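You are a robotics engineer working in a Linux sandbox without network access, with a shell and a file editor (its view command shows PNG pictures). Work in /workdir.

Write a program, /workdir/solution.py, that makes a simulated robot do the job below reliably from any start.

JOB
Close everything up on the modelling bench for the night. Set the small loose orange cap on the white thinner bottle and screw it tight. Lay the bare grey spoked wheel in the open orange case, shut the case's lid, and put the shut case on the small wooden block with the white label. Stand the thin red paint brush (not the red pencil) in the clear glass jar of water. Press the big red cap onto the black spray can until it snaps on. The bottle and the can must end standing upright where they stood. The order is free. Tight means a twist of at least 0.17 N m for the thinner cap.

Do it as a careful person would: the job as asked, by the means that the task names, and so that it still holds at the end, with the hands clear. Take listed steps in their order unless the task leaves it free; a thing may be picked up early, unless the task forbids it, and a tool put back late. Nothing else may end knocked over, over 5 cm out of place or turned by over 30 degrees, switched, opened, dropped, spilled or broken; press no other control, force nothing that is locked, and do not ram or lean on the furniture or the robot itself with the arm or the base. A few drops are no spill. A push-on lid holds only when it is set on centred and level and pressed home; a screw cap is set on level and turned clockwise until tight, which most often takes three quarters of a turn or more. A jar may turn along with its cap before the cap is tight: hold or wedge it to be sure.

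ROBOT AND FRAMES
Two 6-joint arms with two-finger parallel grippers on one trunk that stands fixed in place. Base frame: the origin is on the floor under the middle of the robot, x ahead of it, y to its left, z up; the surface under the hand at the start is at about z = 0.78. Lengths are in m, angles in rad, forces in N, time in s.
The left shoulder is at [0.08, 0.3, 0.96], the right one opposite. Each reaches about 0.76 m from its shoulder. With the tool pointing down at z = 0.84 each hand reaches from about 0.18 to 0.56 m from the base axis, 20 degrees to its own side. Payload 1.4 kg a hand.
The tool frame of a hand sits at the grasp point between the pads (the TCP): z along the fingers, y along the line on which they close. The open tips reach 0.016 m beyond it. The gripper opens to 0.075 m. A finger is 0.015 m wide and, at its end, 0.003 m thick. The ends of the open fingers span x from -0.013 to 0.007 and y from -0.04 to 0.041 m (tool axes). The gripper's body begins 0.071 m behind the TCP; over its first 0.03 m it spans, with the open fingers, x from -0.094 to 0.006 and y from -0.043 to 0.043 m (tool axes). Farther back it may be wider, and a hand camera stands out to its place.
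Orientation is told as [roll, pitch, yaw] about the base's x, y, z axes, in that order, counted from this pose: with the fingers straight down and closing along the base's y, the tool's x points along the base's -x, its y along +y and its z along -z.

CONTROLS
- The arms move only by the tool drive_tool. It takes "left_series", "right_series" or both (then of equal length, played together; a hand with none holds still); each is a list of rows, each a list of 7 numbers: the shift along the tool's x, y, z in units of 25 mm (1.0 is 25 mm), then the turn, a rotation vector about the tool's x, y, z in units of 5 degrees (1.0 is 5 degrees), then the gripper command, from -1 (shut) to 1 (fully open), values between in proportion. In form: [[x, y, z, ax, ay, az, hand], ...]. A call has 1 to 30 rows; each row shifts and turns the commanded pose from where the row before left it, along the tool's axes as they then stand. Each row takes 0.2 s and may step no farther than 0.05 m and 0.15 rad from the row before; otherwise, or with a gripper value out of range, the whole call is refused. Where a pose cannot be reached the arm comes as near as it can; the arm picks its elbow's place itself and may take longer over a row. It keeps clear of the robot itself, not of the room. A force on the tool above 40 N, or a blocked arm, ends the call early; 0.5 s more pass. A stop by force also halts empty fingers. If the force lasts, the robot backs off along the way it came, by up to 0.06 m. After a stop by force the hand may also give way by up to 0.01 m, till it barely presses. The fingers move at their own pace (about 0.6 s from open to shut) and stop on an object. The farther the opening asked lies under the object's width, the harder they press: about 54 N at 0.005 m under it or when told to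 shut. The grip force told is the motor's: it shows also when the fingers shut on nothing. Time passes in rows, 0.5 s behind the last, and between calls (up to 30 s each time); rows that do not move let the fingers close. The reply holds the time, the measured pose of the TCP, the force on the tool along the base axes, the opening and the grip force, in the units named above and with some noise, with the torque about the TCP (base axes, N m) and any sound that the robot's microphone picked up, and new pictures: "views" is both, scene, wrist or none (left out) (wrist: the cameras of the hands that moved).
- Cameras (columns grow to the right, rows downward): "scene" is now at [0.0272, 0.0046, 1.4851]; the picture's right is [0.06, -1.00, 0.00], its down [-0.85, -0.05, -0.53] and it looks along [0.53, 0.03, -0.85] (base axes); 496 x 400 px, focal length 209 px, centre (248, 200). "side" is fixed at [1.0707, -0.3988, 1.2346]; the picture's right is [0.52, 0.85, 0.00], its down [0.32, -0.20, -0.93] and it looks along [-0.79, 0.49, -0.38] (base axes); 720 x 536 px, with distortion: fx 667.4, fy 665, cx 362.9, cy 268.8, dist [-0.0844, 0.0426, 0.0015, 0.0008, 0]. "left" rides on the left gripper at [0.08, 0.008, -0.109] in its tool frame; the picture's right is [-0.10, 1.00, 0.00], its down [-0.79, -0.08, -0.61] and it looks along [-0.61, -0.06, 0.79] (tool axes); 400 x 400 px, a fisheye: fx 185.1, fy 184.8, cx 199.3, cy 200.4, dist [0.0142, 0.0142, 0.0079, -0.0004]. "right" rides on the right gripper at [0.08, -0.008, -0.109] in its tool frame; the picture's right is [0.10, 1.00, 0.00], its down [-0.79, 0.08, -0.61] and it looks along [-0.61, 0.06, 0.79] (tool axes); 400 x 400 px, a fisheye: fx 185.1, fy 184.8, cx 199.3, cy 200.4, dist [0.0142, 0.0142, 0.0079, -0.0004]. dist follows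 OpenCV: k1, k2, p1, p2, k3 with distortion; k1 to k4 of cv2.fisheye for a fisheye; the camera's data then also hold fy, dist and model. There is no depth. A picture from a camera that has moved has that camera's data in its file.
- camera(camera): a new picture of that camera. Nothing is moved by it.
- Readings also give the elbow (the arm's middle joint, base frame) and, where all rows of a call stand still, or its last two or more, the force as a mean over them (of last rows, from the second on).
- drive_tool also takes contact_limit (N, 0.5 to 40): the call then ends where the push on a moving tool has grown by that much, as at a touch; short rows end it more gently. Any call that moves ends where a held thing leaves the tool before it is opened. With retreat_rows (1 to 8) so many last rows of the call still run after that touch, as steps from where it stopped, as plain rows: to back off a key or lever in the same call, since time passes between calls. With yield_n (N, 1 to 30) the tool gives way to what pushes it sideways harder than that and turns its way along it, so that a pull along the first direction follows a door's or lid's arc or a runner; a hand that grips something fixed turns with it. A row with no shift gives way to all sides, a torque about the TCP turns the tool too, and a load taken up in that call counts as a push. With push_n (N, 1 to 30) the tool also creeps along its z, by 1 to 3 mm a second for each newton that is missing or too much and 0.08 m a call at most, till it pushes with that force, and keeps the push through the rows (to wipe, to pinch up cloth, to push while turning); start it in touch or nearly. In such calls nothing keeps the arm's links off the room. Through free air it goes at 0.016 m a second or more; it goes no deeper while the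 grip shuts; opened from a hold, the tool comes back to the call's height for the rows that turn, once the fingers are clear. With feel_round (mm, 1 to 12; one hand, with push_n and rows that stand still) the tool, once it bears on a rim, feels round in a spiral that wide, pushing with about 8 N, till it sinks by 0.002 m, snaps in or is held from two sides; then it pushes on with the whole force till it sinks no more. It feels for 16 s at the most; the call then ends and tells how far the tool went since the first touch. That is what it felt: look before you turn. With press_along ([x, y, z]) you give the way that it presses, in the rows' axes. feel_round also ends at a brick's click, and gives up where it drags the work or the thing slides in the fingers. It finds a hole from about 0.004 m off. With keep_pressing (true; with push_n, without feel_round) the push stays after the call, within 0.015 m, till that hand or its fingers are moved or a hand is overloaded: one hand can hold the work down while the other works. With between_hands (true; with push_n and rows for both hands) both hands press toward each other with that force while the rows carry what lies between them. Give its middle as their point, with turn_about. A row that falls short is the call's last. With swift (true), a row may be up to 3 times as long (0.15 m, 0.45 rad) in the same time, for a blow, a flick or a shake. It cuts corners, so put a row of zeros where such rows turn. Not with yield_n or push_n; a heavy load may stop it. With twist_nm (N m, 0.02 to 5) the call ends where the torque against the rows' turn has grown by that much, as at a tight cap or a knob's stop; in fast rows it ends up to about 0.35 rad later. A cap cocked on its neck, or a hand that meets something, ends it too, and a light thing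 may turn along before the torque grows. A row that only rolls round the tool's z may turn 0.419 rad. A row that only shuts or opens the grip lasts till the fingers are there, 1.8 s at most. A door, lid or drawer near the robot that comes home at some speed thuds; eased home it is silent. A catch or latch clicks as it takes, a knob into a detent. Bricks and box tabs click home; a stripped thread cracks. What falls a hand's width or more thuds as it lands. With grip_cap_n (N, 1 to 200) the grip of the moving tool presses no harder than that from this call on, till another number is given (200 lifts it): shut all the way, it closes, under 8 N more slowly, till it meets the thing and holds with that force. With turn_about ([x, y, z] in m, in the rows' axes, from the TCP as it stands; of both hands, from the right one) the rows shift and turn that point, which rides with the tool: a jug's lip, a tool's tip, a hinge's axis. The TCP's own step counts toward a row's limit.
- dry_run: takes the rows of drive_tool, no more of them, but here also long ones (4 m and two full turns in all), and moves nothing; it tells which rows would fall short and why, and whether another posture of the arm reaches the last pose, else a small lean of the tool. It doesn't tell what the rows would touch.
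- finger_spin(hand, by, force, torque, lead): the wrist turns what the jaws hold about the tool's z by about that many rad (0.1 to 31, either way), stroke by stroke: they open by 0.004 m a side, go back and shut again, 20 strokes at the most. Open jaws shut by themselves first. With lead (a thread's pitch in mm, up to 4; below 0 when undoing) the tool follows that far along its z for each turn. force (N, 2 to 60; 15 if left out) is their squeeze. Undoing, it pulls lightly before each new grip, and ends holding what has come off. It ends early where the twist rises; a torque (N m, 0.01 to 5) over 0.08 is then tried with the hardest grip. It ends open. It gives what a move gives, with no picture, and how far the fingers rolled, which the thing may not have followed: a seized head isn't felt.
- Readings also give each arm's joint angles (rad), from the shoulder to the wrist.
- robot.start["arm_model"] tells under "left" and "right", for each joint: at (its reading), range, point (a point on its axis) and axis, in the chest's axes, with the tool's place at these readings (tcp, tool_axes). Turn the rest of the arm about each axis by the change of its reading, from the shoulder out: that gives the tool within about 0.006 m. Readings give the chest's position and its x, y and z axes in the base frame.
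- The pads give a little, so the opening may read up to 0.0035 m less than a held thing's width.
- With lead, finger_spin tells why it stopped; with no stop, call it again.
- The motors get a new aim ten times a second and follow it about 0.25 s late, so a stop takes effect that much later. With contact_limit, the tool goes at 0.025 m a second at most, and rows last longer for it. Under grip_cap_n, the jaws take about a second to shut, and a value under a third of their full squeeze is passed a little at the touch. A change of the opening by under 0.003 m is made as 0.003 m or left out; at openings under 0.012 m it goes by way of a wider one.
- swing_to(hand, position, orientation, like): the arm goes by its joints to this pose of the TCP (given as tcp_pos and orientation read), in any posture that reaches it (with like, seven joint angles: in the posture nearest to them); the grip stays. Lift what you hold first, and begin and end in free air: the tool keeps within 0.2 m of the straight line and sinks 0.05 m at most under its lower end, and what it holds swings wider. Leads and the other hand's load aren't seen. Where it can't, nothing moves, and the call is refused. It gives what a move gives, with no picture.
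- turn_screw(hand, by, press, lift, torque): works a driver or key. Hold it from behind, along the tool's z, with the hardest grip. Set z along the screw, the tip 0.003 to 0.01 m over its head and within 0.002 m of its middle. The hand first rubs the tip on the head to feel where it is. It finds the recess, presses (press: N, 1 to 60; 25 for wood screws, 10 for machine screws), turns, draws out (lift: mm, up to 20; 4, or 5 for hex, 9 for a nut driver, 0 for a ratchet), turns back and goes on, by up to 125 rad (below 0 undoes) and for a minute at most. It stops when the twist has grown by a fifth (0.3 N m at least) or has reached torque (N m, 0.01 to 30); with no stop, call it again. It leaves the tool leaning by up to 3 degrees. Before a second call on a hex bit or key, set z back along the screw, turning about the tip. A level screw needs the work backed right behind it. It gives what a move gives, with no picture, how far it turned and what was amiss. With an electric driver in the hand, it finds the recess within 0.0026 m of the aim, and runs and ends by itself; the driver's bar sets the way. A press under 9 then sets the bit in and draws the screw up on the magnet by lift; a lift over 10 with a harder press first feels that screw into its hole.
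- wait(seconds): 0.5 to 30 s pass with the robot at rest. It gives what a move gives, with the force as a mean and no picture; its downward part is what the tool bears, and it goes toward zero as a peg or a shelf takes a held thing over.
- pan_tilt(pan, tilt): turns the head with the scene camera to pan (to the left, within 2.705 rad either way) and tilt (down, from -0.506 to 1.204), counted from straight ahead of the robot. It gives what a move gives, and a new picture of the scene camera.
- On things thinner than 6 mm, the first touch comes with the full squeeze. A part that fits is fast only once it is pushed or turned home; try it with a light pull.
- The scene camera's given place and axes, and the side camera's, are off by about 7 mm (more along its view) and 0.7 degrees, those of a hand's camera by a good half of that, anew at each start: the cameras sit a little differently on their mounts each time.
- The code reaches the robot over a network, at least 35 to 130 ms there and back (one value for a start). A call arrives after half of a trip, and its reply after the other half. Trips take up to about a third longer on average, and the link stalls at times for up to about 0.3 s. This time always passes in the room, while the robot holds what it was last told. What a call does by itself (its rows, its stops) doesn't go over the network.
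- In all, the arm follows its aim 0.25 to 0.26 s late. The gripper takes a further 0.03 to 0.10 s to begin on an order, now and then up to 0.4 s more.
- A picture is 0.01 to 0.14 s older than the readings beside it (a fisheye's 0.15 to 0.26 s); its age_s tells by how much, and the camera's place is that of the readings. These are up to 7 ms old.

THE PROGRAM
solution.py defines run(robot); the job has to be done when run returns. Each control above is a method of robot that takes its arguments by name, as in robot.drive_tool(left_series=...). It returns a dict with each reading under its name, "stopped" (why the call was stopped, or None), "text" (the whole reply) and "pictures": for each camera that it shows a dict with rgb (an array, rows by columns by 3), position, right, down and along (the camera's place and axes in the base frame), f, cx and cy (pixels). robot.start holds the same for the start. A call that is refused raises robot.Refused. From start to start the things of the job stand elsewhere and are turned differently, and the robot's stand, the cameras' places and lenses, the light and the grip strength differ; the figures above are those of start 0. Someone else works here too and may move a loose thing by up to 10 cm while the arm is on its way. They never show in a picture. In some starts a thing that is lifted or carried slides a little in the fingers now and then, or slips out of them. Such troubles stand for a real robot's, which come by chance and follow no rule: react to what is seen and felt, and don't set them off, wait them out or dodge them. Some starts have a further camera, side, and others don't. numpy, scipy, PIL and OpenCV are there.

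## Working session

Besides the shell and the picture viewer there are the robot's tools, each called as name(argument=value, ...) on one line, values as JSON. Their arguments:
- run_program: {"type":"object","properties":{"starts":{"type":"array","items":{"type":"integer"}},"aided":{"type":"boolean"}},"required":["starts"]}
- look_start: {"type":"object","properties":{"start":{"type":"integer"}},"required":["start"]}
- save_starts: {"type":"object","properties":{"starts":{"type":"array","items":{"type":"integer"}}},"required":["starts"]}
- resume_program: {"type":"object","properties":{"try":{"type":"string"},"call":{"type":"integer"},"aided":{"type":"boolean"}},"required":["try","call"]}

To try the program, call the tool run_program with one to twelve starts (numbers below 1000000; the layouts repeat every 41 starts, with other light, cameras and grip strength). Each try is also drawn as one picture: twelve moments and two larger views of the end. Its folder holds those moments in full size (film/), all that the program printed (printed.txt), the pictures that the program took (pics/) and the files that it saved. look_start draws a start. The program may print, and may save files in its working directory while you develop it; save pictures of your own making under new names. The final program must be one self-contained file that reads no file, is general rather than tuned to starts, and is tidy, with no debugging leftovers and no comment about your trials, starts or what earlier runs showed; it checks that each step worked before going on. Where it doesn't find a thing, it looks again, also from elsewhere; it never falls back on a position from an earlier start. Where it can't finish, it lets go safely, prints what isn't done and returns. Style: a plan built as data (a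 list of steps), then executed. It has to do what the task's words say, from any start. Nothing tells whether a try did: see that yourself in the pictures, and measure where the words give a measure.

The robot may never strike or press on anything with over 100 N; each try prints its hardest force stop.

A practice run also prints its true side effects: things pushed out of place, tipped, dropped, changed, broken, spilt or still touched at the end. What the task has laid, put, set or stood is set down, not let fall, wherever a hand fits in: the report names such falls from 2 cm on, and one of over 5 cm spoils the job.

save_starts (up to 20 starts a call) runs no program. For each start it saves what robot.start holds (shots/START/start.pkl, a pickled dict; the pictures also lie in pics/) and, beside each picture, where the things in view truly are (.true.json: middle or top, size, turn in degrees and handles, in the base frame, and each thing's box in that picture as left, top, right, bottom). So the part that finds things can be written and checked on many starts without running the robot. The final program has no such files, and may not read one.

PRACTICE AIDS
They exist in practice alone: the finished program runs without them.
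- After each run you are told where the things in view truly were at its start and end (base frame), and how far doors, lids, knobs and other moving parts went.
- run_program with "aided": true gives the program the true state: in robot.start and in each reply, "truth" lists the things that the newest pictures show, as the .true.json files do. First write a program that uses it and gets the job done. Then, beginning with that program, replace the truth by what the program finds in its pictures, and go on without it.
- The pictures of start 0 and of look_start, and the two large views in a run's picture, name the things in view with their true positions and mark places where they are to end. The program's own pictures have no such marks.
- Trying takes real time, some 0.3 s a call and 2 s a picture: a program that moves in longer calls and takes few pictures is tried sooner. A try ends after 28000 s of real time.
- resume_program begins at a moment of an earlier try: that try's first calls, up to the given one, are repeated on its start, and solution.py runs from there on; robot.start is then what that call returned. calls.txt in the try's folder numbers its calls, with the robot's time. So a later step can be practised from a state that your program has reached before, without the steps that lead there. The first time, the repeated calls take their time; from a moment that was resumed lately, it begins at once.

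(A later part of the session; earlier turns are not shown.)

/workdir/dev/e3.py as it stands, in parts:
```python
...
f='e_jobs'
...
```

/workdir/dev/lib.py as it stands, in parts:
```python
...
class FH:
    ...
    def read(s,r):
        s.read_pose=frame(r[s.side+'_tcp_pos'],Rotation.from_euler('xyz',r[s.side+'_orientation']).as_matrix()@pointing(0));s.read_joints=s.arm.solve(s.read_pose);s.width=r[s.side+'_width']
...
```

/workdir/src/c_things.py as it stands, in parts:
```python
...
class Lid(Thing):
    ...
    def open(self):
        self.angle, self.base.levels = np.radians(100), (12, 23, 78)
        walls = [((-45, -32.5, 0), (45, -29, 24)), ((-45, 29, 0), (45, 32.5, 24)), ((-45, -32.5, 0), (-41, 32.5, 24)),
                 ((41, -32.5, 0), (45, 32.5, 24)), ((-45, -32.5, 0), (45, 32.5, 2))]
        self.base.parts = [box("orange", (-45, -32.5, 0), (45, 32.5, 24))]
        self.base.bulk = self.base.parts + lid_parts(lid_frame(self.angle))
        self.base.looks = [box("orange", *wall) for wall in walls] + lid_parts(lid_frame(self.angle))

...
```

View /workdir/view/a.png

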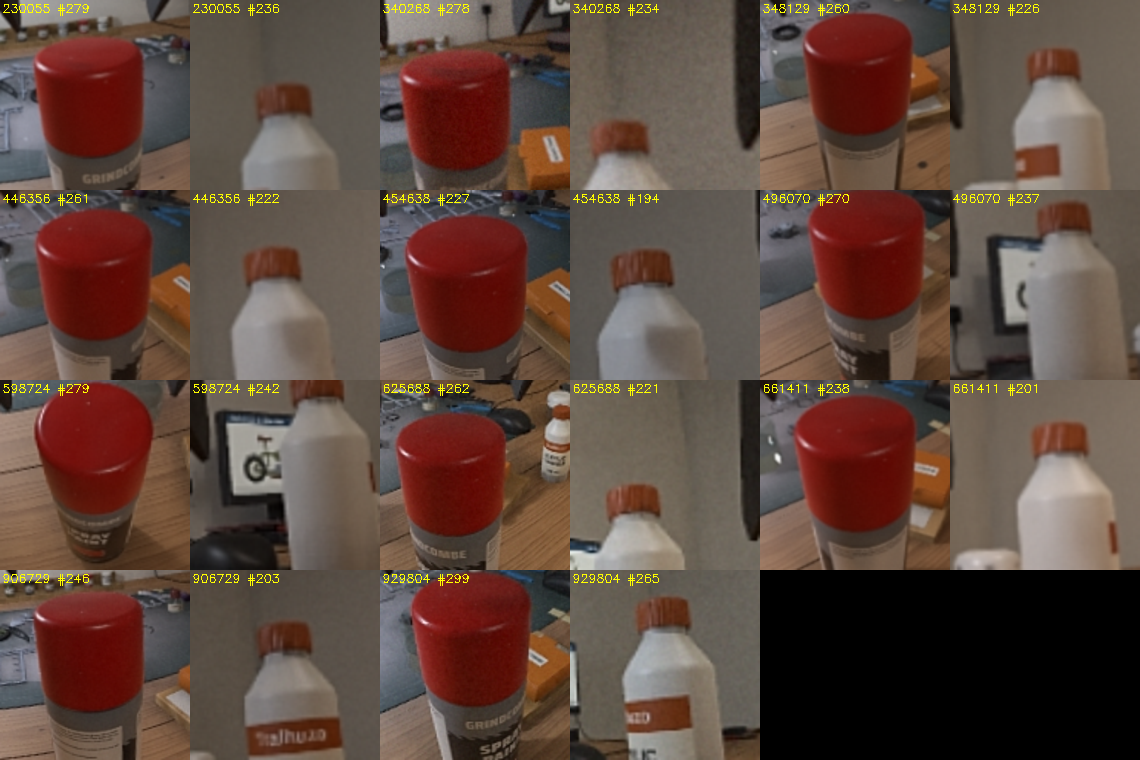

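View /workdir/runs/039_start929804/film.png

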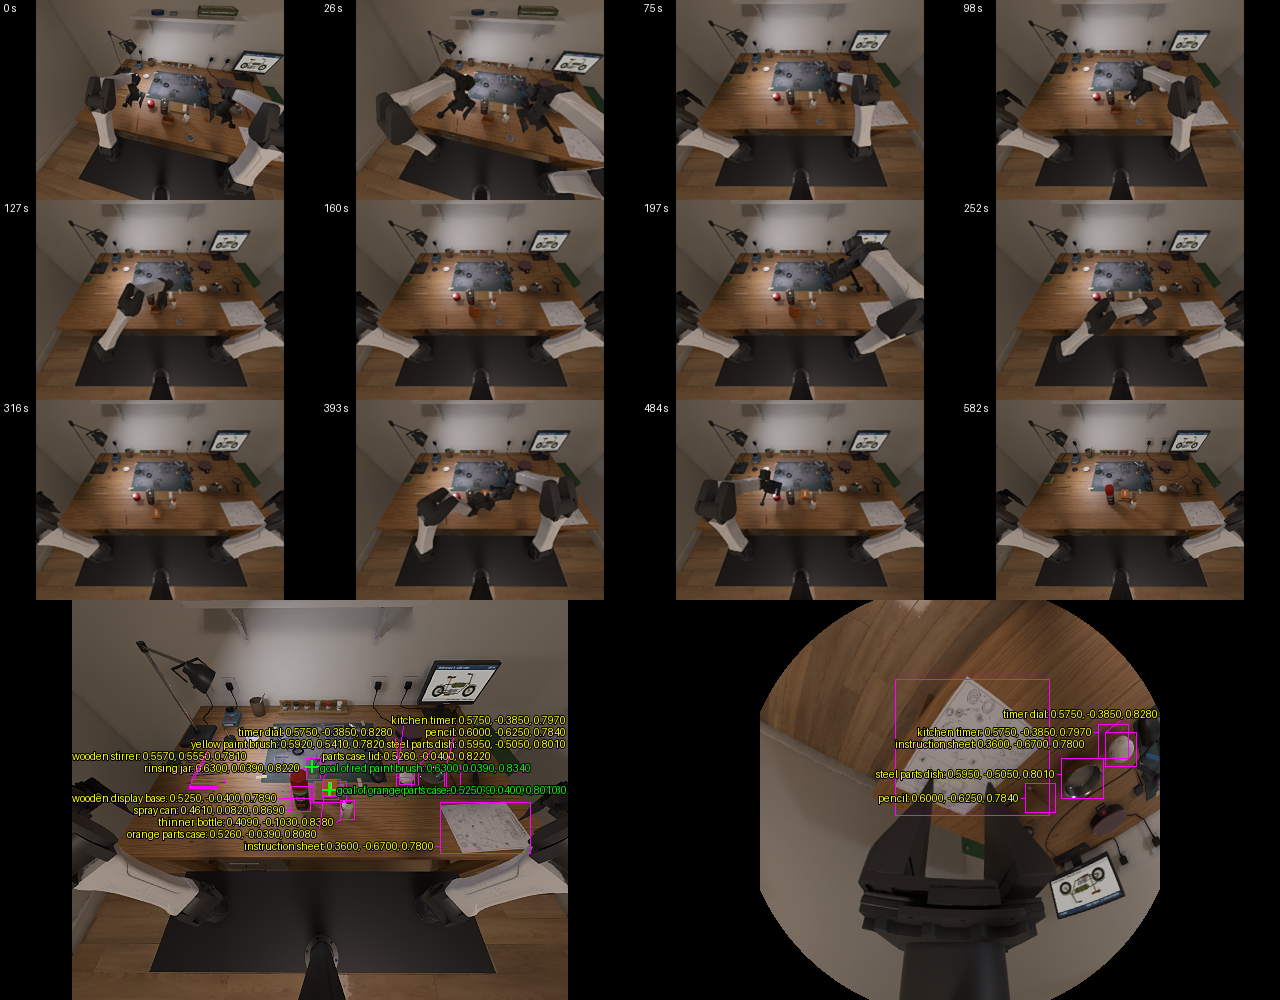

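```bash
cd /workdir && md5sum solution.py final_v3.py; grep -n -i -E "open\(|pickle|truth|log\(|import |debug|trial|start [0-9]" solution.py | grep -v "lid.open\|def open\|self.open()" ; sed -n 1,16p solution.py; python - <<'EOF'
import glob,random
done={int(d.split('start')[1])%41 for n in ('035','037','039') for d in glob.glob('/workdir/runs/%s_start*'%n)}
rest=[k for k in range(41) if k not in done]; print(len(done),rest)
random.seed(2220); random.shuffle(rest)
print([41*random.randrange(3000,24000)+k for k in rest])
EOF
```

```text
62e67427a3e66ce9139dbf13d96cc226  solution.py
62e67427a3e66ce9139dbf13d96cc226  final_v3.py
10:import collections
11:import contextlib
12:import functools
14:import cv2
15:import numpy as np
16:from scipy.spatial import ConvexHull
17:from scipy.spatial.transform import Rotation
278:    grey = view.sample(np.log(view.rgb.astype(np.float32).sum(-1) + 20), pixels)
621:                         for tones in (line, np.log(line + 4)))
724:        red = np.log(tones[..., 0] / tones[..., 1])
763:                grey = np.log(view.sample(view.smooth, pixels).sum(-1) + 10)
"""Close up the modelling bench for the night.

The robot looks the bench over with its hand cameras, calibrates its arms on the grain of the wood, and finds each
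thing by fitting its shape to the pictures. Then it works through PLAN, at the end of this file. Each step looks again
from near before it acts and checks its result. After trouble, the robot puts down what it holds, looks the bench over
anew and takes up the steps that are still open.

Lengths are in metres and angles in radians, unless said otherwise. A pose is a 4 by 4 matrix in the base frame.
"""
import collections
import contextlib
import functools

import cv2
import numpy as np
from scipy.spatial import ConvexHull
23 [0, 3, 5, 8, 10, 13, 15, 18, 20, 21, 22, 24, 27, 29, 31, 33, 34, 37]
[914259, 967060, 964218, 978748, 127455, 146062, 159562, 953965, 690120, 953110, 156403, 547353, 897708, 970603, 808238, 816209, 448145, 220572]
```

run_program(starts=[914259,967060,964218,978748,127455,146062,159562,953965,690120], aided=false)

```text
start 914259: the program ran to its end; ended at 464 s after 249 calls; force stops 0; side effects: none; picture: runs/040_start914259/film.png
truly, at the start (base frame, m): thinner bottle middle [0.43, -0.235, 0.838], turned -108.0 degrees; grey spoked wheel middle [0.316, -0.145, 0.787], turned 50.0 degrees; parts case top [0.351, -0.018, 0.782], turned 118.0 degrees; parts case lid middle [0.314, -0.037, 0.839], turned to 100.0 degrees (shut 0.0, open 115.0); orange parts case middle [0.351, -0.018, 0.792], turned 118.0 degrees; wooden display base middle [0.512, -0.01, 0.789], turned 168.0 degrees; red paint brush middle [0.327, 0.291, 0.783], turned 131.0 degrees; rinsing jar middle [0.679, 0.144, 0.822], turned -11.0 degrees; spray can middle [0.538, 0.139, 0.869], turned 18.0 degrees; thinner cap middle [0.51, -0.22, 0.787], turned -90.0 degrees; lid middle [0.55, 0.26, 0.806], turned -90.0 degrees; timer dial middle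 [0.625, -0.335, 0.828], turned to 0.0 degrees (shut 0.0, open 355.0); kitchen timer middle [0.625, -0.335, 0.797], turned -90.0 degrees; steel parts dish middle [0.645, -0.455, 0.801], turned -90.0 degrees; black computer mouse middle [0.68, -0.219, 0.801], turned -87.0 degrees; right mouse button middle [0.706, -0.235, 0.81], turned to -0.0 degrees (shut 0.0, open 2.0)
truly, at the end (base frame, m): thinner bottle middle [0.429, -0.237, 0.838], turned -109.0 degrees; grey spoked wheel middle [0.512, -0.01, 0.805], turned 179.0 degrees; parts case top [0.512, -0.01, 0.798], turned 169.0 degrees; parts case lid middle [0.512, -0.009, 0.822], turned to -0.0 degrees (shut 0.0, open 115.0); orange parts case middle [0.512, -0.01, 0.808], turned 169.0 degrees; wooden display base middle [0.512, -0.01, 0.789], turned 168.0 degrees; red paint brush middle [0.689, 0.126, 0.857], turned 132.0 degrees; rinsing jar middle [0.679, 0.144, 0.822], turned -11.0 degrees; spray can middle [0.538, 0.139, 0.869], turned 17.0 degrees; instruction sheet middle [0.41, -0.62, 0.78], its own corners [[0.317, -0.775, 0.78], [0.524, -0.76, 0.78], [0.503, -0.465, 0.78], [0.296, -0.48, 0.781]], 100% lying open; thinner cap middle [0.429, -0.237, 0.892], turned -41.0 degrees; tweezer leg middle [0.587, -0.659, 0.784], turned to -0.0 degrees (shut 0.0, open 6.0); steel tweezers middle [0.593, -0.667, 0.784], turned -90.0 degrees; wooden stirrer middle [0.607, 0.605, 0.781], turned -88.0 degrees
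truly, parts that move: parts case lid turns from 0 (shut) to 115 (open) degrees: 100 at the start, -0 to 100 on the way, -0 at the end; timer dial turns from 0 (shut) to 355 (open) degrees: 0 at the start, 0 to 0 on the way, 0 at the end; right mouse button turns from 0 (shut) to 2 (open) degrees: -0 at the start, -0 to -0 on the way, -0 at the end; left mouse button turns from 0 (shut) to 2 (open) degrees: -0 at the start, -0 to -0 on the way, -0 at the end; tweezer leg turns from 0 (shut) to 6 (open) degrees: -0 at the start, -0 to -0 on the way, -0 at the end; scroll wheel turns from 0 (shut) to 360 (open) degrees: 0 at the start, 0 to 0 on the way, 0 at the end; lamp head turns from -25 (shut) to 45 (open) degrees: 0 at the start, 0 to 0 on the way, 0 at the end

start 967060: the program ran to its end; ended at 491 s after 267 calls; force stops 0; side effects: none; picture: runs/040_start967060/film.png
truly, at the start (base frame, m): thinner bottle middle [0.41, -0.124, 0.838], turned -68.0 degrees; grey spoked wheel middle [0.304, -0.107, 0.787], turned -44.0 degrees; parts case top [0.404, -0.031, 0.782], turned 102.0 degrees; parts case lid middle [0.364, -0.04, 0.839], turned to 100.0 degrees (shut 0.0, open 115.0); orange parts case middle [0.404, -0.031, 0.792], turned 102.0 degrees; wooden display base middle [0.531, -0.025, 0.789], turned 180.0 degrees; red paint brush middle [0.399, 0.273, 0.783], turned 129.0 degrees; rinsing jar middle [0.635, 0.141, 0.822], turned -160.0 degrees; spray can middle [0.474, 0.138, 0.869], turned 147.0 degrees; lid middle [0.5, 0.26, 0.806], turned -90.0 degrees; thinner cap middle [0.46, -0.22, 0.787], turned -90.0 degrees; timer dial middle [0.575, -0.335, 0.828], turned to 0.0 degrees (shut 0.0, open 355.0); kitchen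 timer middle [0.575, -0.335, 0.797], turned -90.0 degrees; black computer mouse middle [0.63, -0.219, 0.801], turned -87.0 degrees; steel parts dish middle [0.595, -0.455, 0.801], turned -90.0 degrees; right mouse button middle [0.656, -0.235, 0.81], turned to -0.0 degrees (shut 0.0, open 2.0)
truly, at the end (base frame, m): thinner bottle middle [0.408, -0.125, 0.838], turned -68.0 degrees; grey spoked wheel middle [0.532, -0.024, 0.805], turned -155.0 degrees; parts case top [0.534, -0.025, 0.798], turned -180.0 degrees; parts case lid middle [0.534, -0.024, 0.822], turned to 0.1 degrees (shut 0.0, open 115.0); orange parts case middle [0.534, -0.025, 0.808], turned -180.0 degrees; wooden display base middle [0.531, -0.025, 0.789], turned 180.0 degrees; red paint brush middle [0.649, 0.126, 0.856], turned 140.0 degrees; rinsing jar middle [0.635, 0.141, 0.822], turned -160.0 degrees; spray can middle [0.473, 0.138, 0.869], turned 147.0 degrees; instruction sheet middle [0.36, -0.62, 0.78], its own corners [[0.267, -0.775, 0.78], [0.474, -0.76, 0.78], [0.453, -0.465, 0.78], [0.246, -0.48, 0.781]], 100% lying open; tweezer leg middle [0.537, -0.659, 0.784], turned to -0.0 degrees (shut 0.0, open 6.0); steel tweezers middle [0.543, -0.667, 0.784], turned -90.0 degrees; wooden stirrer middle [0.557, 0.605, 0.781], turned -88.0 degrees; yellow paint brush middle [0.592, 0.591, 0.782], turned -96.0 degrees; pencil middle [0.6, -0.575, 0.784], turned -2.0 degrees; steel parts dish middle [0.595, -0.455, 0.801], turned -90.0 degrees
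truly, parts that move: parts case lid turns from 0 (shut) to 115 (open) degrees: 100 at the start, -0 to 100 on the way, 0.1 at the end; timer dial turns from 0 (shut) to 355 (open) degrees: 0 at the start, 0 to 0 on the way, 0 at the end; right mouse button turns from 0 (shut) to 2 (open) degrees: -0 at the start, -0 to -0 on the way, -0 at the end; left mouse button turns from 0 (shut) to 2 (open) degrees: -0 at the start, -0 to -0 on the way, -0 at the end; tweezer leg turns from 0 (shut) to 6 (open) degrees: -0 at the start, -0 to -0 on the way, -0 at the end; scroll wheel turns from 0 (shut) to 360 (open) degrees: 0 at the start, 0 to 0 on the way, 0 at the end; lamp head turns from -25 (shut) to 45 (open) degrees: 0 at the start, 0 to 0 on the way, 0 at the end

start 964218: the program ran to its end; ended at 467 s after 237 calls; force stops 0; side effects: none; picture: runs/040_start964218/film.png
truly, at the start (base frame, m): thinner bottle middle [0.486, -0.163, 0.838], turned -120.0 degrees; grey spoked wheel middle [0.39, -0.211, 0.787], turned 11.0 degrees; parts case top [0.305, 0.08, 0.782], turned 150.0 degrees; parts case lid middle [0.284, 0.044, 0.839], turned to 100.0 degrees (shut 0.0, open 115.0); orange parts case middle [0.305, 0.08, 0.792], turned 150.0 degrees; wooden display base middle [0.504, -0.036, 0.789], turned 163.0 degrees; red paint brush middle [0.288, 0.315, 0.783], turned -157.0 degrees; rinsing jar middle [0.617, 0.114, 0.822], turned 157.0 degrees; spray can middle [0.439, 0.149, 0.869], turned 48.0 degrees; lid middle [0.5, 0.26, 0.806], turned -90.0 degrees; thinner cap middle [0.46, -0.22, 0.787], turned -90.0 degrees; timer dial middle [0.575, -0.335, 0.828], turned to 0.0 degrees (shut 0.0, open 355.0); kitchen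 timer middle [0.575, -0.335, 0.797], turned -90.0 degrees; black computer mouse middle [0.63, -0.219, 0.801], turned -87.0 degrees; steel parts dish middle [0.595, -0.455, 0.801], turned -90.0 degrees; right mouse button middle [0.656, -0.235, 0.81], turned to -0.0 degrees (shut 0.0, open 2.0)
truly, at the end (base frame, m): thinner bottle middle [0.492, -0.164, 0.838], turned -123.0 degrees; grey spoked wheel middle [0.503, -0.036, 0.805], turned -116.0 degrees; parts case top [0.505, -0.037, 0.798], turned -18.0 degrees; parts case lid middle [0.504, -0.038, 0.822], turned to 0.0 degrees (shut 0.0, open 115.0); orange parts case middle [0.505, -0.037, 0.808], turned -18.0 degrees; wooden display base middle [0.504, -0.036, 0.789], turned 163.0 degrees; red paint brush middle [0.633, 0.101, 0.856], turned 140.0 degrees; rinsing jar middle [0.617, 0.114, 0.822], turned 157.0 degrees; spray can middle [0.438, 0.15, 0.869], turned 48.0 degrees; instruction sheet middle [0.36, -0.62, 0.78], its own corners [[0.267, -0.775, 0.78], [0.474, -0.76, 0.78], [0.453, -0.465, 0.78], [0.246, -0.48, 0.781]], 100% lying open; tweezer leg middle [0.537, -0.659, 0.784], turned to -0.0 degrees (shut 0.0, open 6.0); wooden stirrer middle [0.557, 0.605, 0.781], turned -88.0 degrees; steel tweezers middle [0.543, -0.667, 0.784], turned -90.0 degrees; yellow paint brush middle [0.592, 0.591, 0.782], turned -96.0 degrees; pencil middle [0.6, -0.575, 0.784], turned -2.0 degrees; steel parts dish middle [0.595, -0.455, 0.801], turned -90.0 degrees
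truly, parts that move: parts case lid turns from 0 (shut) to 115 (open) degrees: 100 at the start, -0 to 100.8 on the way, 0 at the end; timer dial turns from 0 (shut) to 355 (open) degrees: 0 at the start, 0 to 0 on the way, 0 at the end; right mouse button turns from 0 (shut) to 2 (open) degrees: -0 at the start, -0 to -0 on the way, -0 at the end; left mouse button turns from 0 (shut) to 2 (open) degrees: -0 at the start, -0 to -0 on the way, -0 at the end; tweezer leg turns from 0 (shut) to 6 (open) degrees: -0 at the start, -0 to -0 on the way, -0 at the end; scroll wheel turns from 0 (shut) to 360 (open) degrees: 0 at the start, 0 to 0 on the way, 0 at the end; lamp head turns from -25 (shut) to 45 (open) degrees: 0 at the start, 0 to 0 on the way, 0 at the end

start 978748: the program ran to its end; ended at 453 s after 252 calls; force stops 0; side effects: none; picture: runs/040_start978748/film.png
truly, at the start (base frame, m): thinner bottle middle [0.431, -0.134, 0.838], turned 5.0 degrees; grey spoked wheel middle [0.377, -0.286, 0.787], turned 20.0 degrees; parts case top [0.335, -0.027, 0.782], turned 39.0 degrees; parts case lid middle [0.309, 0.005, 0.839], turned to 100.0 degrees (shut 0.0, open 115.0); orange parts case middle [0.335, -0.027, 0.792], turned 39.0 degrees; wooden display base middle [0.5, -0.008, 0.789], turned 25.0 degrees; red paint brush middle [0.474, 0.392, 0.783], turned 88.0 degrees; rinsing jar middle [0.646, 0.144, 0.822], turned 177.0 degrees; spray can middle [0.483, 0.134, 0.869], turned -67.0 degrees; lid middle [0.5, 0.26, 0.806], turned -90.0 degrees; thinner cap middle [0.46, -0.22, 0.787], turned -90.0 degrees; timer dial middle [0.575, -0.335, 0.828], turned to 0.0 degrees (shut 0.0, open 355.0); kitchen timer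 middle [0.575, -0.335, 0.797], turned -90.0 degrees; black computer mouse middle [0.63, -0.219, 0.801], turned -87.0 degrees; steel parts dish middle [0.595, -0.455, 0.801], turned -90.0 degrees; right mouse button middle [0.656, -0.235, 0.81], turned to -0.0 degrees (shut 0.0, open 2.0)
truly, at the end (base frame, m): thinner bottle middle [0.433, -0.134, 0.838], turned 4.0 degrees; grey spoked wheel middle [0.501, -0.009, 0.805], turned -86.0 degrees; parts case top [0.501, -0.008, 0.798], turned 24.0 degrees; parts case lid middle [0.501, -0.009, 0.822], turned to -0.0 degrees (shut 0.0, open 115.0); orange parts case middle [0.501, -0.008, 0.808], turned 24.0 degrees; wooden display base middle [0.5, -0.008, 0.789], turned 24.0 degrees; red paint brush middle [0.663, 0.132, 0.856], turned 149.0 degrees; rinsing jar middle [0.646, 0.144, 0.822], turned 177.0 degrees; spray can middle [0.483, 0.134, 0.869], turned -67.0 degrees; instruction sheet middle [0.36, -0.62, 0.78], its own corners [[0.267, -0.775, 0.78], [0.474, -0.76, 0.78], [0.453, -0.465, 0.78], [0.246, -0.48, 0.781]], 100% lying open; tweezer leg middle [0.537, -0.659, 0.784], turned to -0.0 degrees (shut 0.0, open 6.0); steel tweezers middle [0.543, -0.667, 0.784], turned -90.0 degrees; wooden stirrer middle [0.557, 0.605, 0.781], turned -88.0 degrees; pencil middle [0.6, -0.575, 0.784], turned -2.0 degrees; yellow paint brush middle [0.592, 0.591, 0.782], turned -96.0 degrees; steel parts dish middle [0.595, -0.455, 0.801], turned -90.0 degrees
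truly, parts that move: parts case lid turns from 0 (shut) to 115 (open) degrees: 100 at the start, -0 to 100 on the way, -0 at the end; timer dial turns from 0 (shut) to 355 (open) degrees: 0 at the start, 0 to 0 on the way, 0 at the end; right mouse button turns from 0 (shut) to 2 (open) degrees: -0 at the start, -0 to -0 on the way, -0 at the end; left mouse button turns from 0 (shut) to 2 (open) degrees: -0 at the start, -0 to -0 on the way, -0 at the end; tweezer leg turns from 0 (shut) to 6 (open) degrees: -0 at the start, -0 to -0 on the way, -0 at the end; scroll wheel turns from 0 (shut) to 360 (open) degrees: 0 at the start, 0 to 0 on the way, 0 at the end; lamp head turns from -25 (shut) to 45 (open) degrees: 0 at the start, 0 to 0 on the way, 0 at the end

start 127455: the program ran to its end; ended at 455 s after 237 calls; force stops 0; side effects: none; picture: runs/040_start127455/film.png
truly, at the start (base frame, m): thinner bottle middle [0.528, -0.183, 0.838], turned 131.0 degrees; grey spoked wheel middle [0.355, -0.187, 0.787], turned 142.0 degrees; parts case top [0.322, 0.021, 0.782], turned 10.0 degrees; parts case lid middle [0.315, 0.062, 0.839], turned to 100.0 degrees (shut 0.0, open 115.0); orange parts case middle [0.322, 0.021, 0.792], turned 10.0 degrees; wooden display base middle [0.515, 0.039, 0.789], turned -94.0 degrees; red paint brush middle [0.364, 0.274, 0.783], turned 135.0 degrees; rinsing jar middle [0.66, 0.15, 0.822], turned -90.0 degrees; spray can middle [0.458, 0.154, 0.869], turned -179.0 degrees; thinner cap middle [0.51, -0.27, 0.787], turned -90.0 degrees; lid middle [0.55, 0.21, 0.806], turned -90.0 degrees; timer dial middle [0.625, -0.385, 0.828], turned to 0.0 degrees (shut 0.0, open 355.0); kitchen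 timer middle [0.625, -0.385, 0.797], turned -90.0 degrees; black computer mouse middle [0.68, -0.269, 0.801], turned -87.0 degrees; left mouse button middle [0.703, -0.25, 0.81], turned to -0.0 degrees (shut 0.0, open 2.0); steel parts dish middle [0.645, -0.505, 0.801], turned -90.0 degrees
truly, at the end (base frame, m): thinner bottle middle [0.531, -0.184, 0.838], turned 129.0 degrees; grey spoked wheel middle [0.518, 0.038, 0.806], turned -151.0 degrees; parts case top [0.517, 0.038, 0.799], turned -4.0 degrees; parts case lid middle [0.518, 0.036, 0.822], turned to -0.0 degrees (shut 0.0, open 115.0); orange parts case middle [0.518, 0.038, 0.809], turned -4.0 degrees; wooden display base middle [0.515, 0.039, 0.789], turned -94.0 degrees; red paint brush middle [0.672, 0.133, 0.857], turned 129.0 degrees; rinsing jar middle [0.66, 0.15, 0.822], turned -90.0 degrees; spray can middle [0.457, 0.155, 0.869], turned -179.0 degrees; instruction sheet middle [0.41, -0.67, 0.78], its own corners [[0.317, -0.825, 0.78], [0.524, -0.81, 0.78], [0.503, -0.515, 0.78], [0.296, -0.53, 0.781]], 100% lying open; wooden stirrer middle [0.607, 0.555, 0.781], turned -88.0 degrees; tweezer leg middle [0.587, -0.709, 0.784], turned to -0.0 degrees (shut 0.0, open 6.0)
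truly, parts that move: parts case lid turns from 0 (shut) to 115 (open) degrees: 100 at the start, -0 to 100.3 on the way, -0 at the end; timer dial turns from 0 (shut) to 355 (open) degrees: 0 at the start, 0 to 0 on the way, 0 at the end; left mouse button turns from 0 (shut) to 2 (open) degrees: -0 at the start, -0 to -0 on the way, -0 at the end; scroll wheel turns from 0 (shut) to 360 (open) degrees: 0 at the start, 0 to 0 on the way, 0 at the end; right mouse button turns from 0 (shut) to 2 (open) degrees: -0 at the start, -0 to -0 on the way, -0 at the end; tweezer leg turns from 0 (shut) to 6 (open) degrees: -0 at the start, -0 to -0 on the way, -0 at the end; nipper handle turns from 0 (shut) to 18 (open) degrees: -0 at the start, -0 to -0 on the way, -0 at the end; lamp head turns from -25 (shut) to 45 (open) degrees: 0 at the start, 0 to 0 on the way, 0 at the end

start 146062: the program ran to its end; ended at 475 s after 246 calls; force stops 0; side effects: none; picture: runs/040_start146062/film.png
truly, at the start (base frame, m): thinner bottle middle [0.461, -0.181, 0.838], turned 128.0 degrees; grey spoked wheel middle [0.356, -0.239, 0.787], turned 179.0 degrees; parts case top [0.371, -0.106, 0.782], turned 80.0 degrees; parts case lid middle [0.33, -0.099, 0.839], turned to 100.0 degrees (shut 0.0, open 115.0); orange parts case middle [0.371, -0.106, 0.792], turned 80.0 degrees; wooden display base middle [0.508, -0.026, 0.789], turned 88.0 degrees; red paint brush middle [0.301, 0.332, 0.783], turned 138.0 degrees; rinsing jar middle [0.61, 0.15, 0.822], turned -90.0 degrees; spray can middle [0.457, 0.087, 0.869], turned -162.0 degrees; thinner cap middle [0.46, -0.27, 0.787], turned -90.0 degrees; lid middle [0.5, 0.21, 0.806], turned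 -90.0 degrees; timer dial middle [0.575, -0.385, 0.828], turned to 0.0 degrees (shut 0.0, open 355.0); kitchen timer middle [0.575, -0.385, 0.797], turned -90.0 degrees; black computer mouse middle [0.63, -0.269, 0.801], turned -87.0 degrees; right mouse button middle [0.656, -0.285, 0.81], turned to -0.0 degrees (shut 0.0, open 2.0); left mouse button middle [0.653, -0.25, 0.81], turned to -0.0 degrees (shut 0.0, open 2.0)
truly, at the end (base frame, m): thinner bottle middle [0.464, -0.183, 0.838], turned 127.0 degrees; grey spoked wheel middle [0.512, -0.027, 0.806], turned -114.0 degrees; parts case top [0.511, -0.027, 0.799], turned 178.0 degrees; parts case lid middle [0.511, -0.026, 0.822], turned to -0.0 degrees (shut 0.0, open 115.0); orange parts case middle [0.511, -0.027, 0.809], turned 178.0 degrees; wooden display base middle [0.508, -0.026, 0.789], turned 88.0 degrees; red paint brush middle [0.628, 0.141, 0.856], turned 160.0 degrees; rinsing jar middle [0.61, 0.15, 0.822], turned -90.0 degrees; spray can middle [0.457, 0.087, 0.869], turned -162.0 degrees; instruction sheet middle [0.36, -0.67, 0.78], its own corners [[0.267, -0.825, 0.78], [0.474, -0.81, 0.78], [0.453, -0.515, 0.78], [0.246, -0.53, 0.781]], 100% lying open; wooden stirrer middle [0.557, 0.555, 0.781], turned -88.0 degrees; tweezer leg middle [0.537, -0.709, 0.784], turned to -0.0 degrees (shut 0.0, open 6.0); yellow paint brush middle [0.592, 0.541, 0.782], turned -96.0 degrees; steel parts dish middle [0.595, -0.505, 0.801], turned -90.0 degrees; pencil middle [0.6, -0.625, 0.784], turned -2.0 degrees; timer dial middle [0.575, -0.385, 0.828], turned to 0.0 degrees (shut 0.0, open 355.0)
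truly, parts that move: parts case lid turns from 0 (shut) to 115 (open) degrees: 100 at the start, -0 to 100.1 on the way, -0 at the end; timer dial turns from 0 (shut) to 355 (open) degrees: 0 at the start, 0 to 0 on the way, 0 at the end; right mouse button turns from 0 (shut) to 2 (open) degrees: -0 at the start, -0 to -0 on the way, -0 at the end; left mouse button turns from 0 (shut) to 2 (open) degrees: -0 at the start, -0 to -0 on the way, -0 at the end; tweezer leg turns from 0 (shut) to 6 (open) degrees: -0 at the start, -0 to -0 on the way, -0 at the end; scroll wheel turns from 0 (shut) to 360 (open) degrees: 0 at the start, 0 to 0 on the way, 0 at the end; lamp head turns from -25 (shut) to 45 (open) degrees: 0 at the start, 0 to 0 on the way, 0 at the end

start 159562: the program ran to its end; ended at 755 s after 417 calls; force stops 0; side effects: none; picture: runs/040_start159562/film.png
truly, at the start (base frame, m): thinner bottle middle [0.438, -0.226, 0.838], turned 133.0 degrees; grey spoked wheel middle [0.364, -0.1, 0.787], turned 106.0 degrees; parts case top [0.563, 0.067, 0.782], turned 76.0 degrees; parts case lid middle [0.523, 0.077, 0.839], turned to 100.0 degrees (shut 0.0, open 115.0); orange parts case middle [0.563, 0.067, 0.792], turned 76.0 degrees; wooden display base middle [0.606, -0.083, 0.789], turned -6.0 degrees; red paint brush middle [0.36, 0.192, 0.783], turned -62.0 degrees; rinsing jar middle [0.726, 0.141, 0.822], turned 168.0 degrees; spray can middle [0.575, 0.17, 0.869], turned -90.0 degrees; thinner cap middle [0.56, -0.22, 0.787], turned -90.0 degrees; lid middle [0.6, 0.26, 0.806], turned -90.0 degrees; timer dial middle [0.675, -0.335, 0.828], turned to 0.0 degrees (shut 0.0, open 355.0); kitchen timer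 middle [0.675, -0.335, 0.797], turned -90.0 degrees; instruction sheet middle [0.46, -0.62, 0.78], its own corners [[0.367, -0.775, 0.78], [0.574, -0.76, 0.78], [0.553, -0.465, 0.78], [0.346, -0.48, 0.781]], 100% lying open; steel parts dish middle [0.695, -0.455, 0.801], turned -90.0 degrees; black computer mouse middle [0.73, -0.219, 0.801], turned -87.0 degrees
truly, at the end (base frame, m): thinner bottle middle [0.436, -0.227, 0.838], turned 133.0 degrees; grey spoked wheel middle [0.609, -0.081, 0.805], turned -111.0 degrees; parts case top [0.609, -0.083, 0.798], turned -7.0 degrees; parts case lid middle [0.609, -0.084, 0.822], turned to -0.0 degrees (shut 0.0, open 115.0); orange parts case middle [0.609, -0.083, 0.808], turned -7.0 degrees; wooden display base middle [0.606, -0.083, 0.789], turned -6.0 degrees; red paint brush middle [0.727, 0.162, 0.856], turned -89.0 degrees; rinsing jar middle [0.726, 0.141, 0.822], turned 168.0 degrees; spray can middle [0.574, 0.17, 0.869], turned -89.0 degrees; instruction sheet middle [0.46, -0.62, 0.78], its own corners [[0.367, -0.775, 0.78], [0.574, -0.76, 0.78], [0.553, -0.465, 0.78], [0.346, -0.48, 0.781]], 100% lying open; thinner cap middle [0.436, -0.227, 0.892], turned 100.0 degrees
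truly, parts that move: parts case lid turns from 0 (shut) to 115 (open) degrees: 100 at the start, -0 to 115 on the way, -0 at the end; timer dial turns from 0 (shut) to 355 (open) degrees: 0 at the start, 0 to 0 on the way, 0 at the end; right mouse button turns from 0 (shut) to 2 (open) degrees: -0 at the start, -0 to -0 on the way, -0 at the end; left mouse button turns from 0 (shut) to 2 (open) degrees: -0 at the start, -0 to -0 on the way, -0 at the end; scroll wheel turns from 0 (shut) to 360 (open) degrees: 0 at the start, 0 to 0 on the way, 0 at the end; lamp head turns from -25 (shut) to 45 (open) degrees: 0 at the start, 0 to 0 on the way, 0 at the end
Trouble in the step to lay the wheel in the case: the wheel does not go into the case

start 953965: the program ran to its end; ended at 505 s after 268 calls; force stops 0; side effects: none; picture: runs/040_start953965/film.png
truly, at the start (base frame, m): thinner bottle middle [0.484, -0.28, 0.838], turned 63.0 degrees; grey spoked wheel middle [0.289, -0.132, 0.787], turned -48.0 degrees; parts case top [0.34, -0.027, 0.782], turned 154.0 degrees; parts case lid middle [0.322, -0.064, 0.839], turned to 100.0 degrees (shut 0.0, open 115.0); orange parts case middle [0.34, -0.027, 0.792], turned 154.0 degrees; wooden display base middle [0.523, -0.093, 0.789], turned 6.0 degrees; red paint brush middle [0.272, 0.269, 0.783], turned -110.0 degrees; rinsing jar middle [0.678, 0.164, 0.822], turned -74.0 degrees; spray can middle [0.417, 0.209, 0.869], turned -97.0 degrees; lid middle [0.5, 0.26, 0.806], turned -90.0 degrees; instruction sheet middle [0.36, -0.62, 0.78], its own corners [[0.267, -0.775, 0.78], [0.474, -0.76, 0.78], [0.453, -0.465, 0.78], [0.246, -0.48, 0.781]], 100% lying open; pencil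 middle [0.6, -0.575, 0.784], turned -2.0 degrees; steel parts dish middle [0.595, -0.455, 0.801], turned -90.0 degrees; timer dial middle [0.575, -0.335, 0.828], turned to 0.0 degrees (shut 0.0, open 355.0); narrow sprue middle [0.698, 0.257, 0.787], turned -90.0 degrees; kitchen timer middle [0.575, -0.335, 0.797], turned -90.0 degrees
truly, at the end (base frame, m): thinner bottle middle [0.484, -0.282, 0.838], turned 63.0 degrees; grey spoked wheel middle [0.524, -0.095, 0.806], turned 37.0 degrees; parts case top [0.524, -0.094, 0.799], turned 96.0 degrees; parts case lid middle [0.526, -0.093, 0.822], turned to 0.0 degrees (shut 0.0, open 115.0); orange parts case middle [0.524, -0.093, 0.809], turned 96.0 degrees; wooden display base middle [0.523, -0.093, 0.789], turned 6.0 degrees; red paint brush middle [0.692, 0.148, 0.856], turned 127.0 degrees; rinsing jar middle [0.678, 0.164, 0.822], turned -74.0 degrees; spray can middle [0.42, 0.208, 0.869], turned -97.0 degrees; instruction sheet middle [0.36, -0.62, 0.78], its own corners [[0.267, -0.775, 0.78], [0.474, -0.76, 0.78], [0.453, -0.465, 0.78], [0.246, -0.48, 0.781]], 100% lying open; tweezer leg middle [0.537, -0.659, 0.784], turned to -0.0 degrees (shut 0.0, open 6.0); steel tweezers middle [0.543, -0.667, 0.784], turned -90.0 degrees; wooden stirrer middle [0.557, 0.605, 0.781], turned -88.0 degrees; thinner cap middle [0.484, -0.282, 0.892], turned -150.0 degrees; yellow paint brush middle [0.592, 0.591, 0.782], turned -96.0 degrees; pencil middle [0.6, -0.575, 0.784], turned -2.0 degrees
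truly, parts that move: parts case lid turns from 0 (shut) to 115 (open) degrees: 100 at the start, -0 to 100 on the way, 0 at the end; timer dial turns from 0 (shut) to 355 (open) degrees: 0 at the start, 0 to 0 on the way, 0 at the end; right mouse button turns from 0 (shut) to 2 (open) degrees: -0 at the start, -0 to -0 on the way, -0 at the end; left mouse button turns from 0 (shut) to 2 (open) degrees: -0 at the start, -0 to -0 on the way, -0 at the end; tweezer leg turns from 0 (shut) to 6 (open) degrees: -0 at the start, -0 to -0 on the way, -0 at the end; scroll wheel turns from 0 (shut) to 360 (open) degrees: 0 at the start, 0 to 0 on the way, 0 at the end; lamp head turns from -25 (shut) to 45 (open) degrees: 0 at the start, 0 to 0 on the way, 0 at the end

start 690120: the program ran to its end; ended at 495 s after 260 calls; force stops 0; side effects: none; picture: runs/040_start690120/film.png
truly, at the start (base frame, m): thinner bottle middle [0.501, -0.206, 0.838], turned -52.0 degrees; grey spoked wheel middle [0.325, -0.286, 0.787], turned 89.0 degrees; parts case top [0.391, -0.168, 0.782], turned 125.0 degrees; parts case lid middle [0.357, -0.192, 0.839], turned to 100.0 degrees (shut 0.0, open 115.0); orange parts case middle [0.391, -0.168, 0.792], turned 125.0 degrees; wooden display base middle [0.584, -0.083, 0.79], turned -4.0 degrees; red paint brush middle [0.325, 0.127, 0.783], turned -49.0 degrees; rinsing jar middle [0.711, 0.107, 0.822], turned -29.0 degrees; spray can middle [0.538, 0.123, 0.869], turned -15.0 degrees; thinner cap middle [0.51, -0.27, 0.787], turned -90.0 degrees; lid middle [0.55, 0.21, 0.806], turned -90.0 degrees; timer dial middle [0.625, -0.385, 0.828], turned to 0.0 degrees (shut 0.0, open 355.0); kitchen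 timer middle [0.625, -0.385, 0.797], turned -90.0 degrees; black computer mouse middle [0.68, -0.269, 0.801], turned -87.0 degrees; right mouse button middle [0.706, -0.285, 0.81], turned to -0.0 degrees (shut 0.0, open 2.0); left mouse button middle [0.703, -0.25, 0.81], turned to -0.0 degrees (shut 0.0, open 2.0)
truly, at the end (base frame, m): thinner bottle middle [0.504, -0.206, 0.838], turned -53.0 degrees; grey spoked wheel middle [0.588, -0.082, 0.808], turned -83.0 degrees; parts case top [0.589, -0.082, 0.801], turned -163.0 degrees; parts case lid middle [0.588, -0.08, 0.824], turned to -0.0 degrees (shut 0.0, open 115.0); orange parts case middle [0.589, -0.082, 0.811], turned -163.0 degrees; wooden display base middle [0.584, -0.083, 0.79], turned -4.0 degrees; red paint brush middle [0.729, 0.096, 0.856], turned 150.0 degrees; rinsing jar middle [0.711, 0.107, 0.822], turned -29.0 degrees; spray can middle [0.538, 0.123, 0.869], turned -14.0 degrees; instruction sheet middle [0.41, -0.67, 0.78], its own corners [[0.317, -0.825, 0.78], [0.524, -0.81, 0.78], [0.503, -0.515, 0.78], [0.296, -0.53, 0.781]], 100% lying open; tweezer leg middle [0.587, -0.709, 0.784], turned to -0.0 degrees (shut 0.0, open 6.0); wooden stirrer middle [0.607, 0.555, 0.781], turned -88.0 degrees
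truly, parts that move: parts case lid turns from 0 (shut) to 115 (open) degrees: 100 at the start, -0 to 100 on the way, -0 at the end; timer dial turns from 0 (shut) to 355 (open) degrees: 0 at the start, 0 to 0 on the way, 0 at the end; right mouse button turns from 0 (shut) to 2 (open) degrees: -0 at the start, -0 to -0 on the way, -0 at the end; left mouse button turns from 0 (shut) to 2 (open) degrees: -0 at the start, -0 to -0 on the way, -0 at the end; tweezer leg turns from 0 (shut) to 6 (open) degrees: -0 at the start, -0 to -0 on the way, -0 at the end; scroll wheel turns from 0 (shut) to 360 (open) degrees: 0 at the start, 0 to 0 on the way, 0 at the end; lamp head turns from -25 (shut) to 45 (open) degrees: 0 at the start, 0 to 0 on the way, 0 at the end
```

```bash
cd /workdir && python dev/caps.py 040 && cp view/a.png view/caps040.png && python - <<'EOF'
exec(open('/workdir/dev/lib.py').read())
d='/workdir/runs/040_start159562/pics/'
fs=[f for f in sorted(glob.glob(d+'*.png')) if int(f.split('/')[-1][:3])>17]
print(*[f.split('/')[-1][:-4] for f in fs])
EOF
```

```text
020_right 027_right 033_right 036_right 040_right 045_right 047_right 049_right 052_right 056_right 062_left 064_left 069_left 074_left 080_left 084_left 091_left 096_left 102_left 112_left 118_left 126_left 128_left 136_left 141_left 146_left 160_left 162_left 164_left 166_left 168_left 171_left 174_right 176_right 179_right 181_right 183_right 185_right 188_scene 191_right 197_right 202_right 208_right 215_right 218_right 221_right 225_right 229_right 231_right 235_right 240_right 243_right 246_right 251_right 254_left 261_left 266_right 272_right 277_right 282_right 289_right 292_right 295_right 299_right 304_left 306_left 310_left 313_right 316_right 373_left 378_left 384_left 387_left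 390_left 393_left 396_left 401_left 403_left 412_left 415_left 419_left 424_left 427_left 431_left 433_left 440_left 445_left 448_left 450_left 453_left 461_right 462_right
```

View /workdir/runs/040_start159562/film.png

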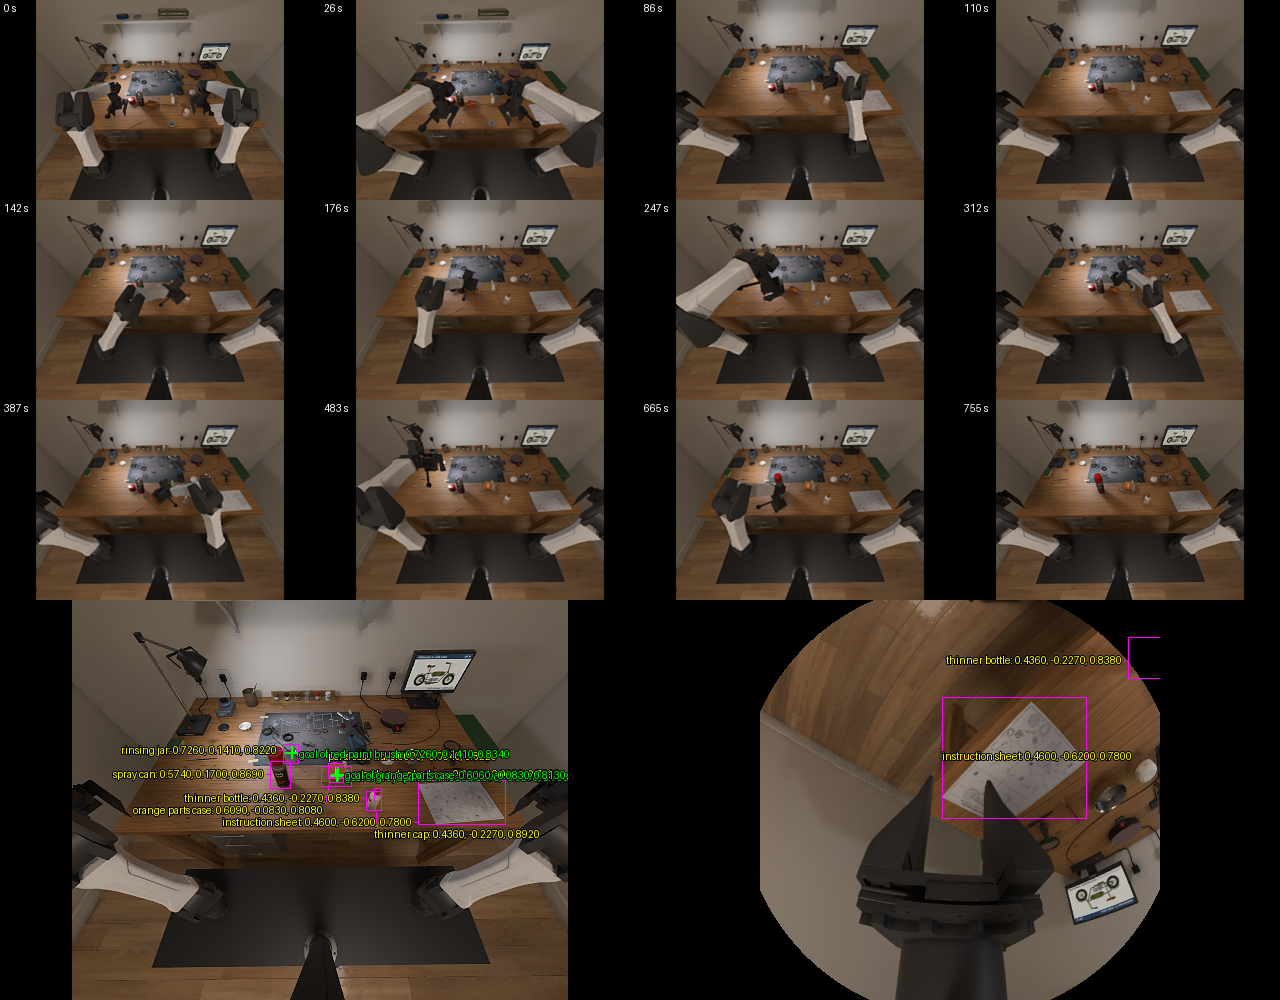

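View /workdir/view/caps040.png

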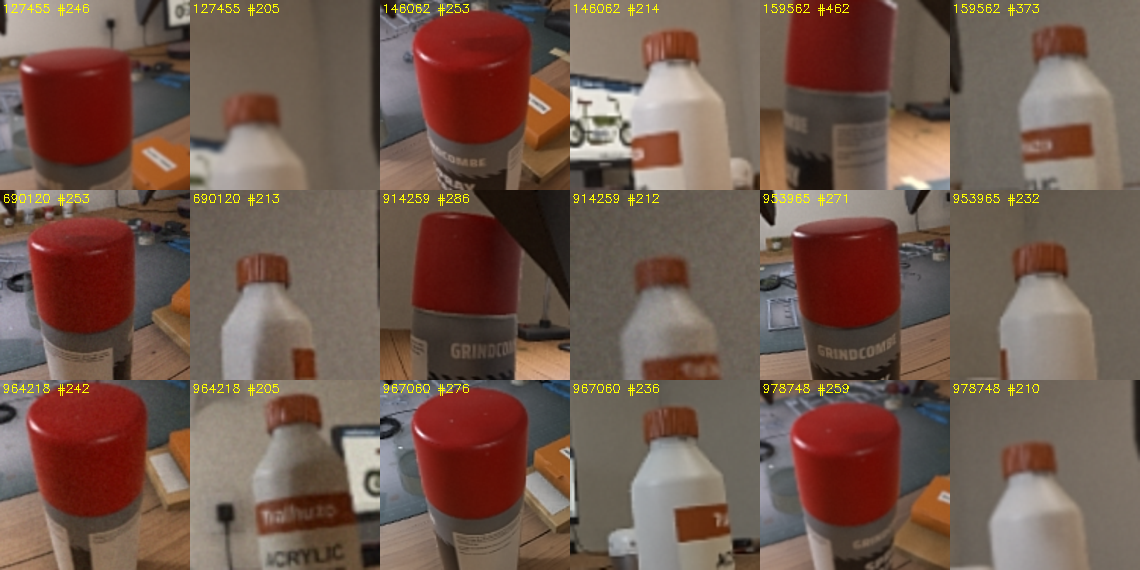

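```bash
cd /workdir; md5sum solution.py final_v3.py; wc -l solution.py; ls
```

```text
62e67427a3e66ce9139dbf13d96cc226  solution.py
62e67427a3e66ce9139dbf13d96cc226  final_v3.py
2021 solution.py
dev
final_v1.py
final_v2.py
final_v3.py
pics
runs
shots
solution.py
src
src_033
start0
view
```

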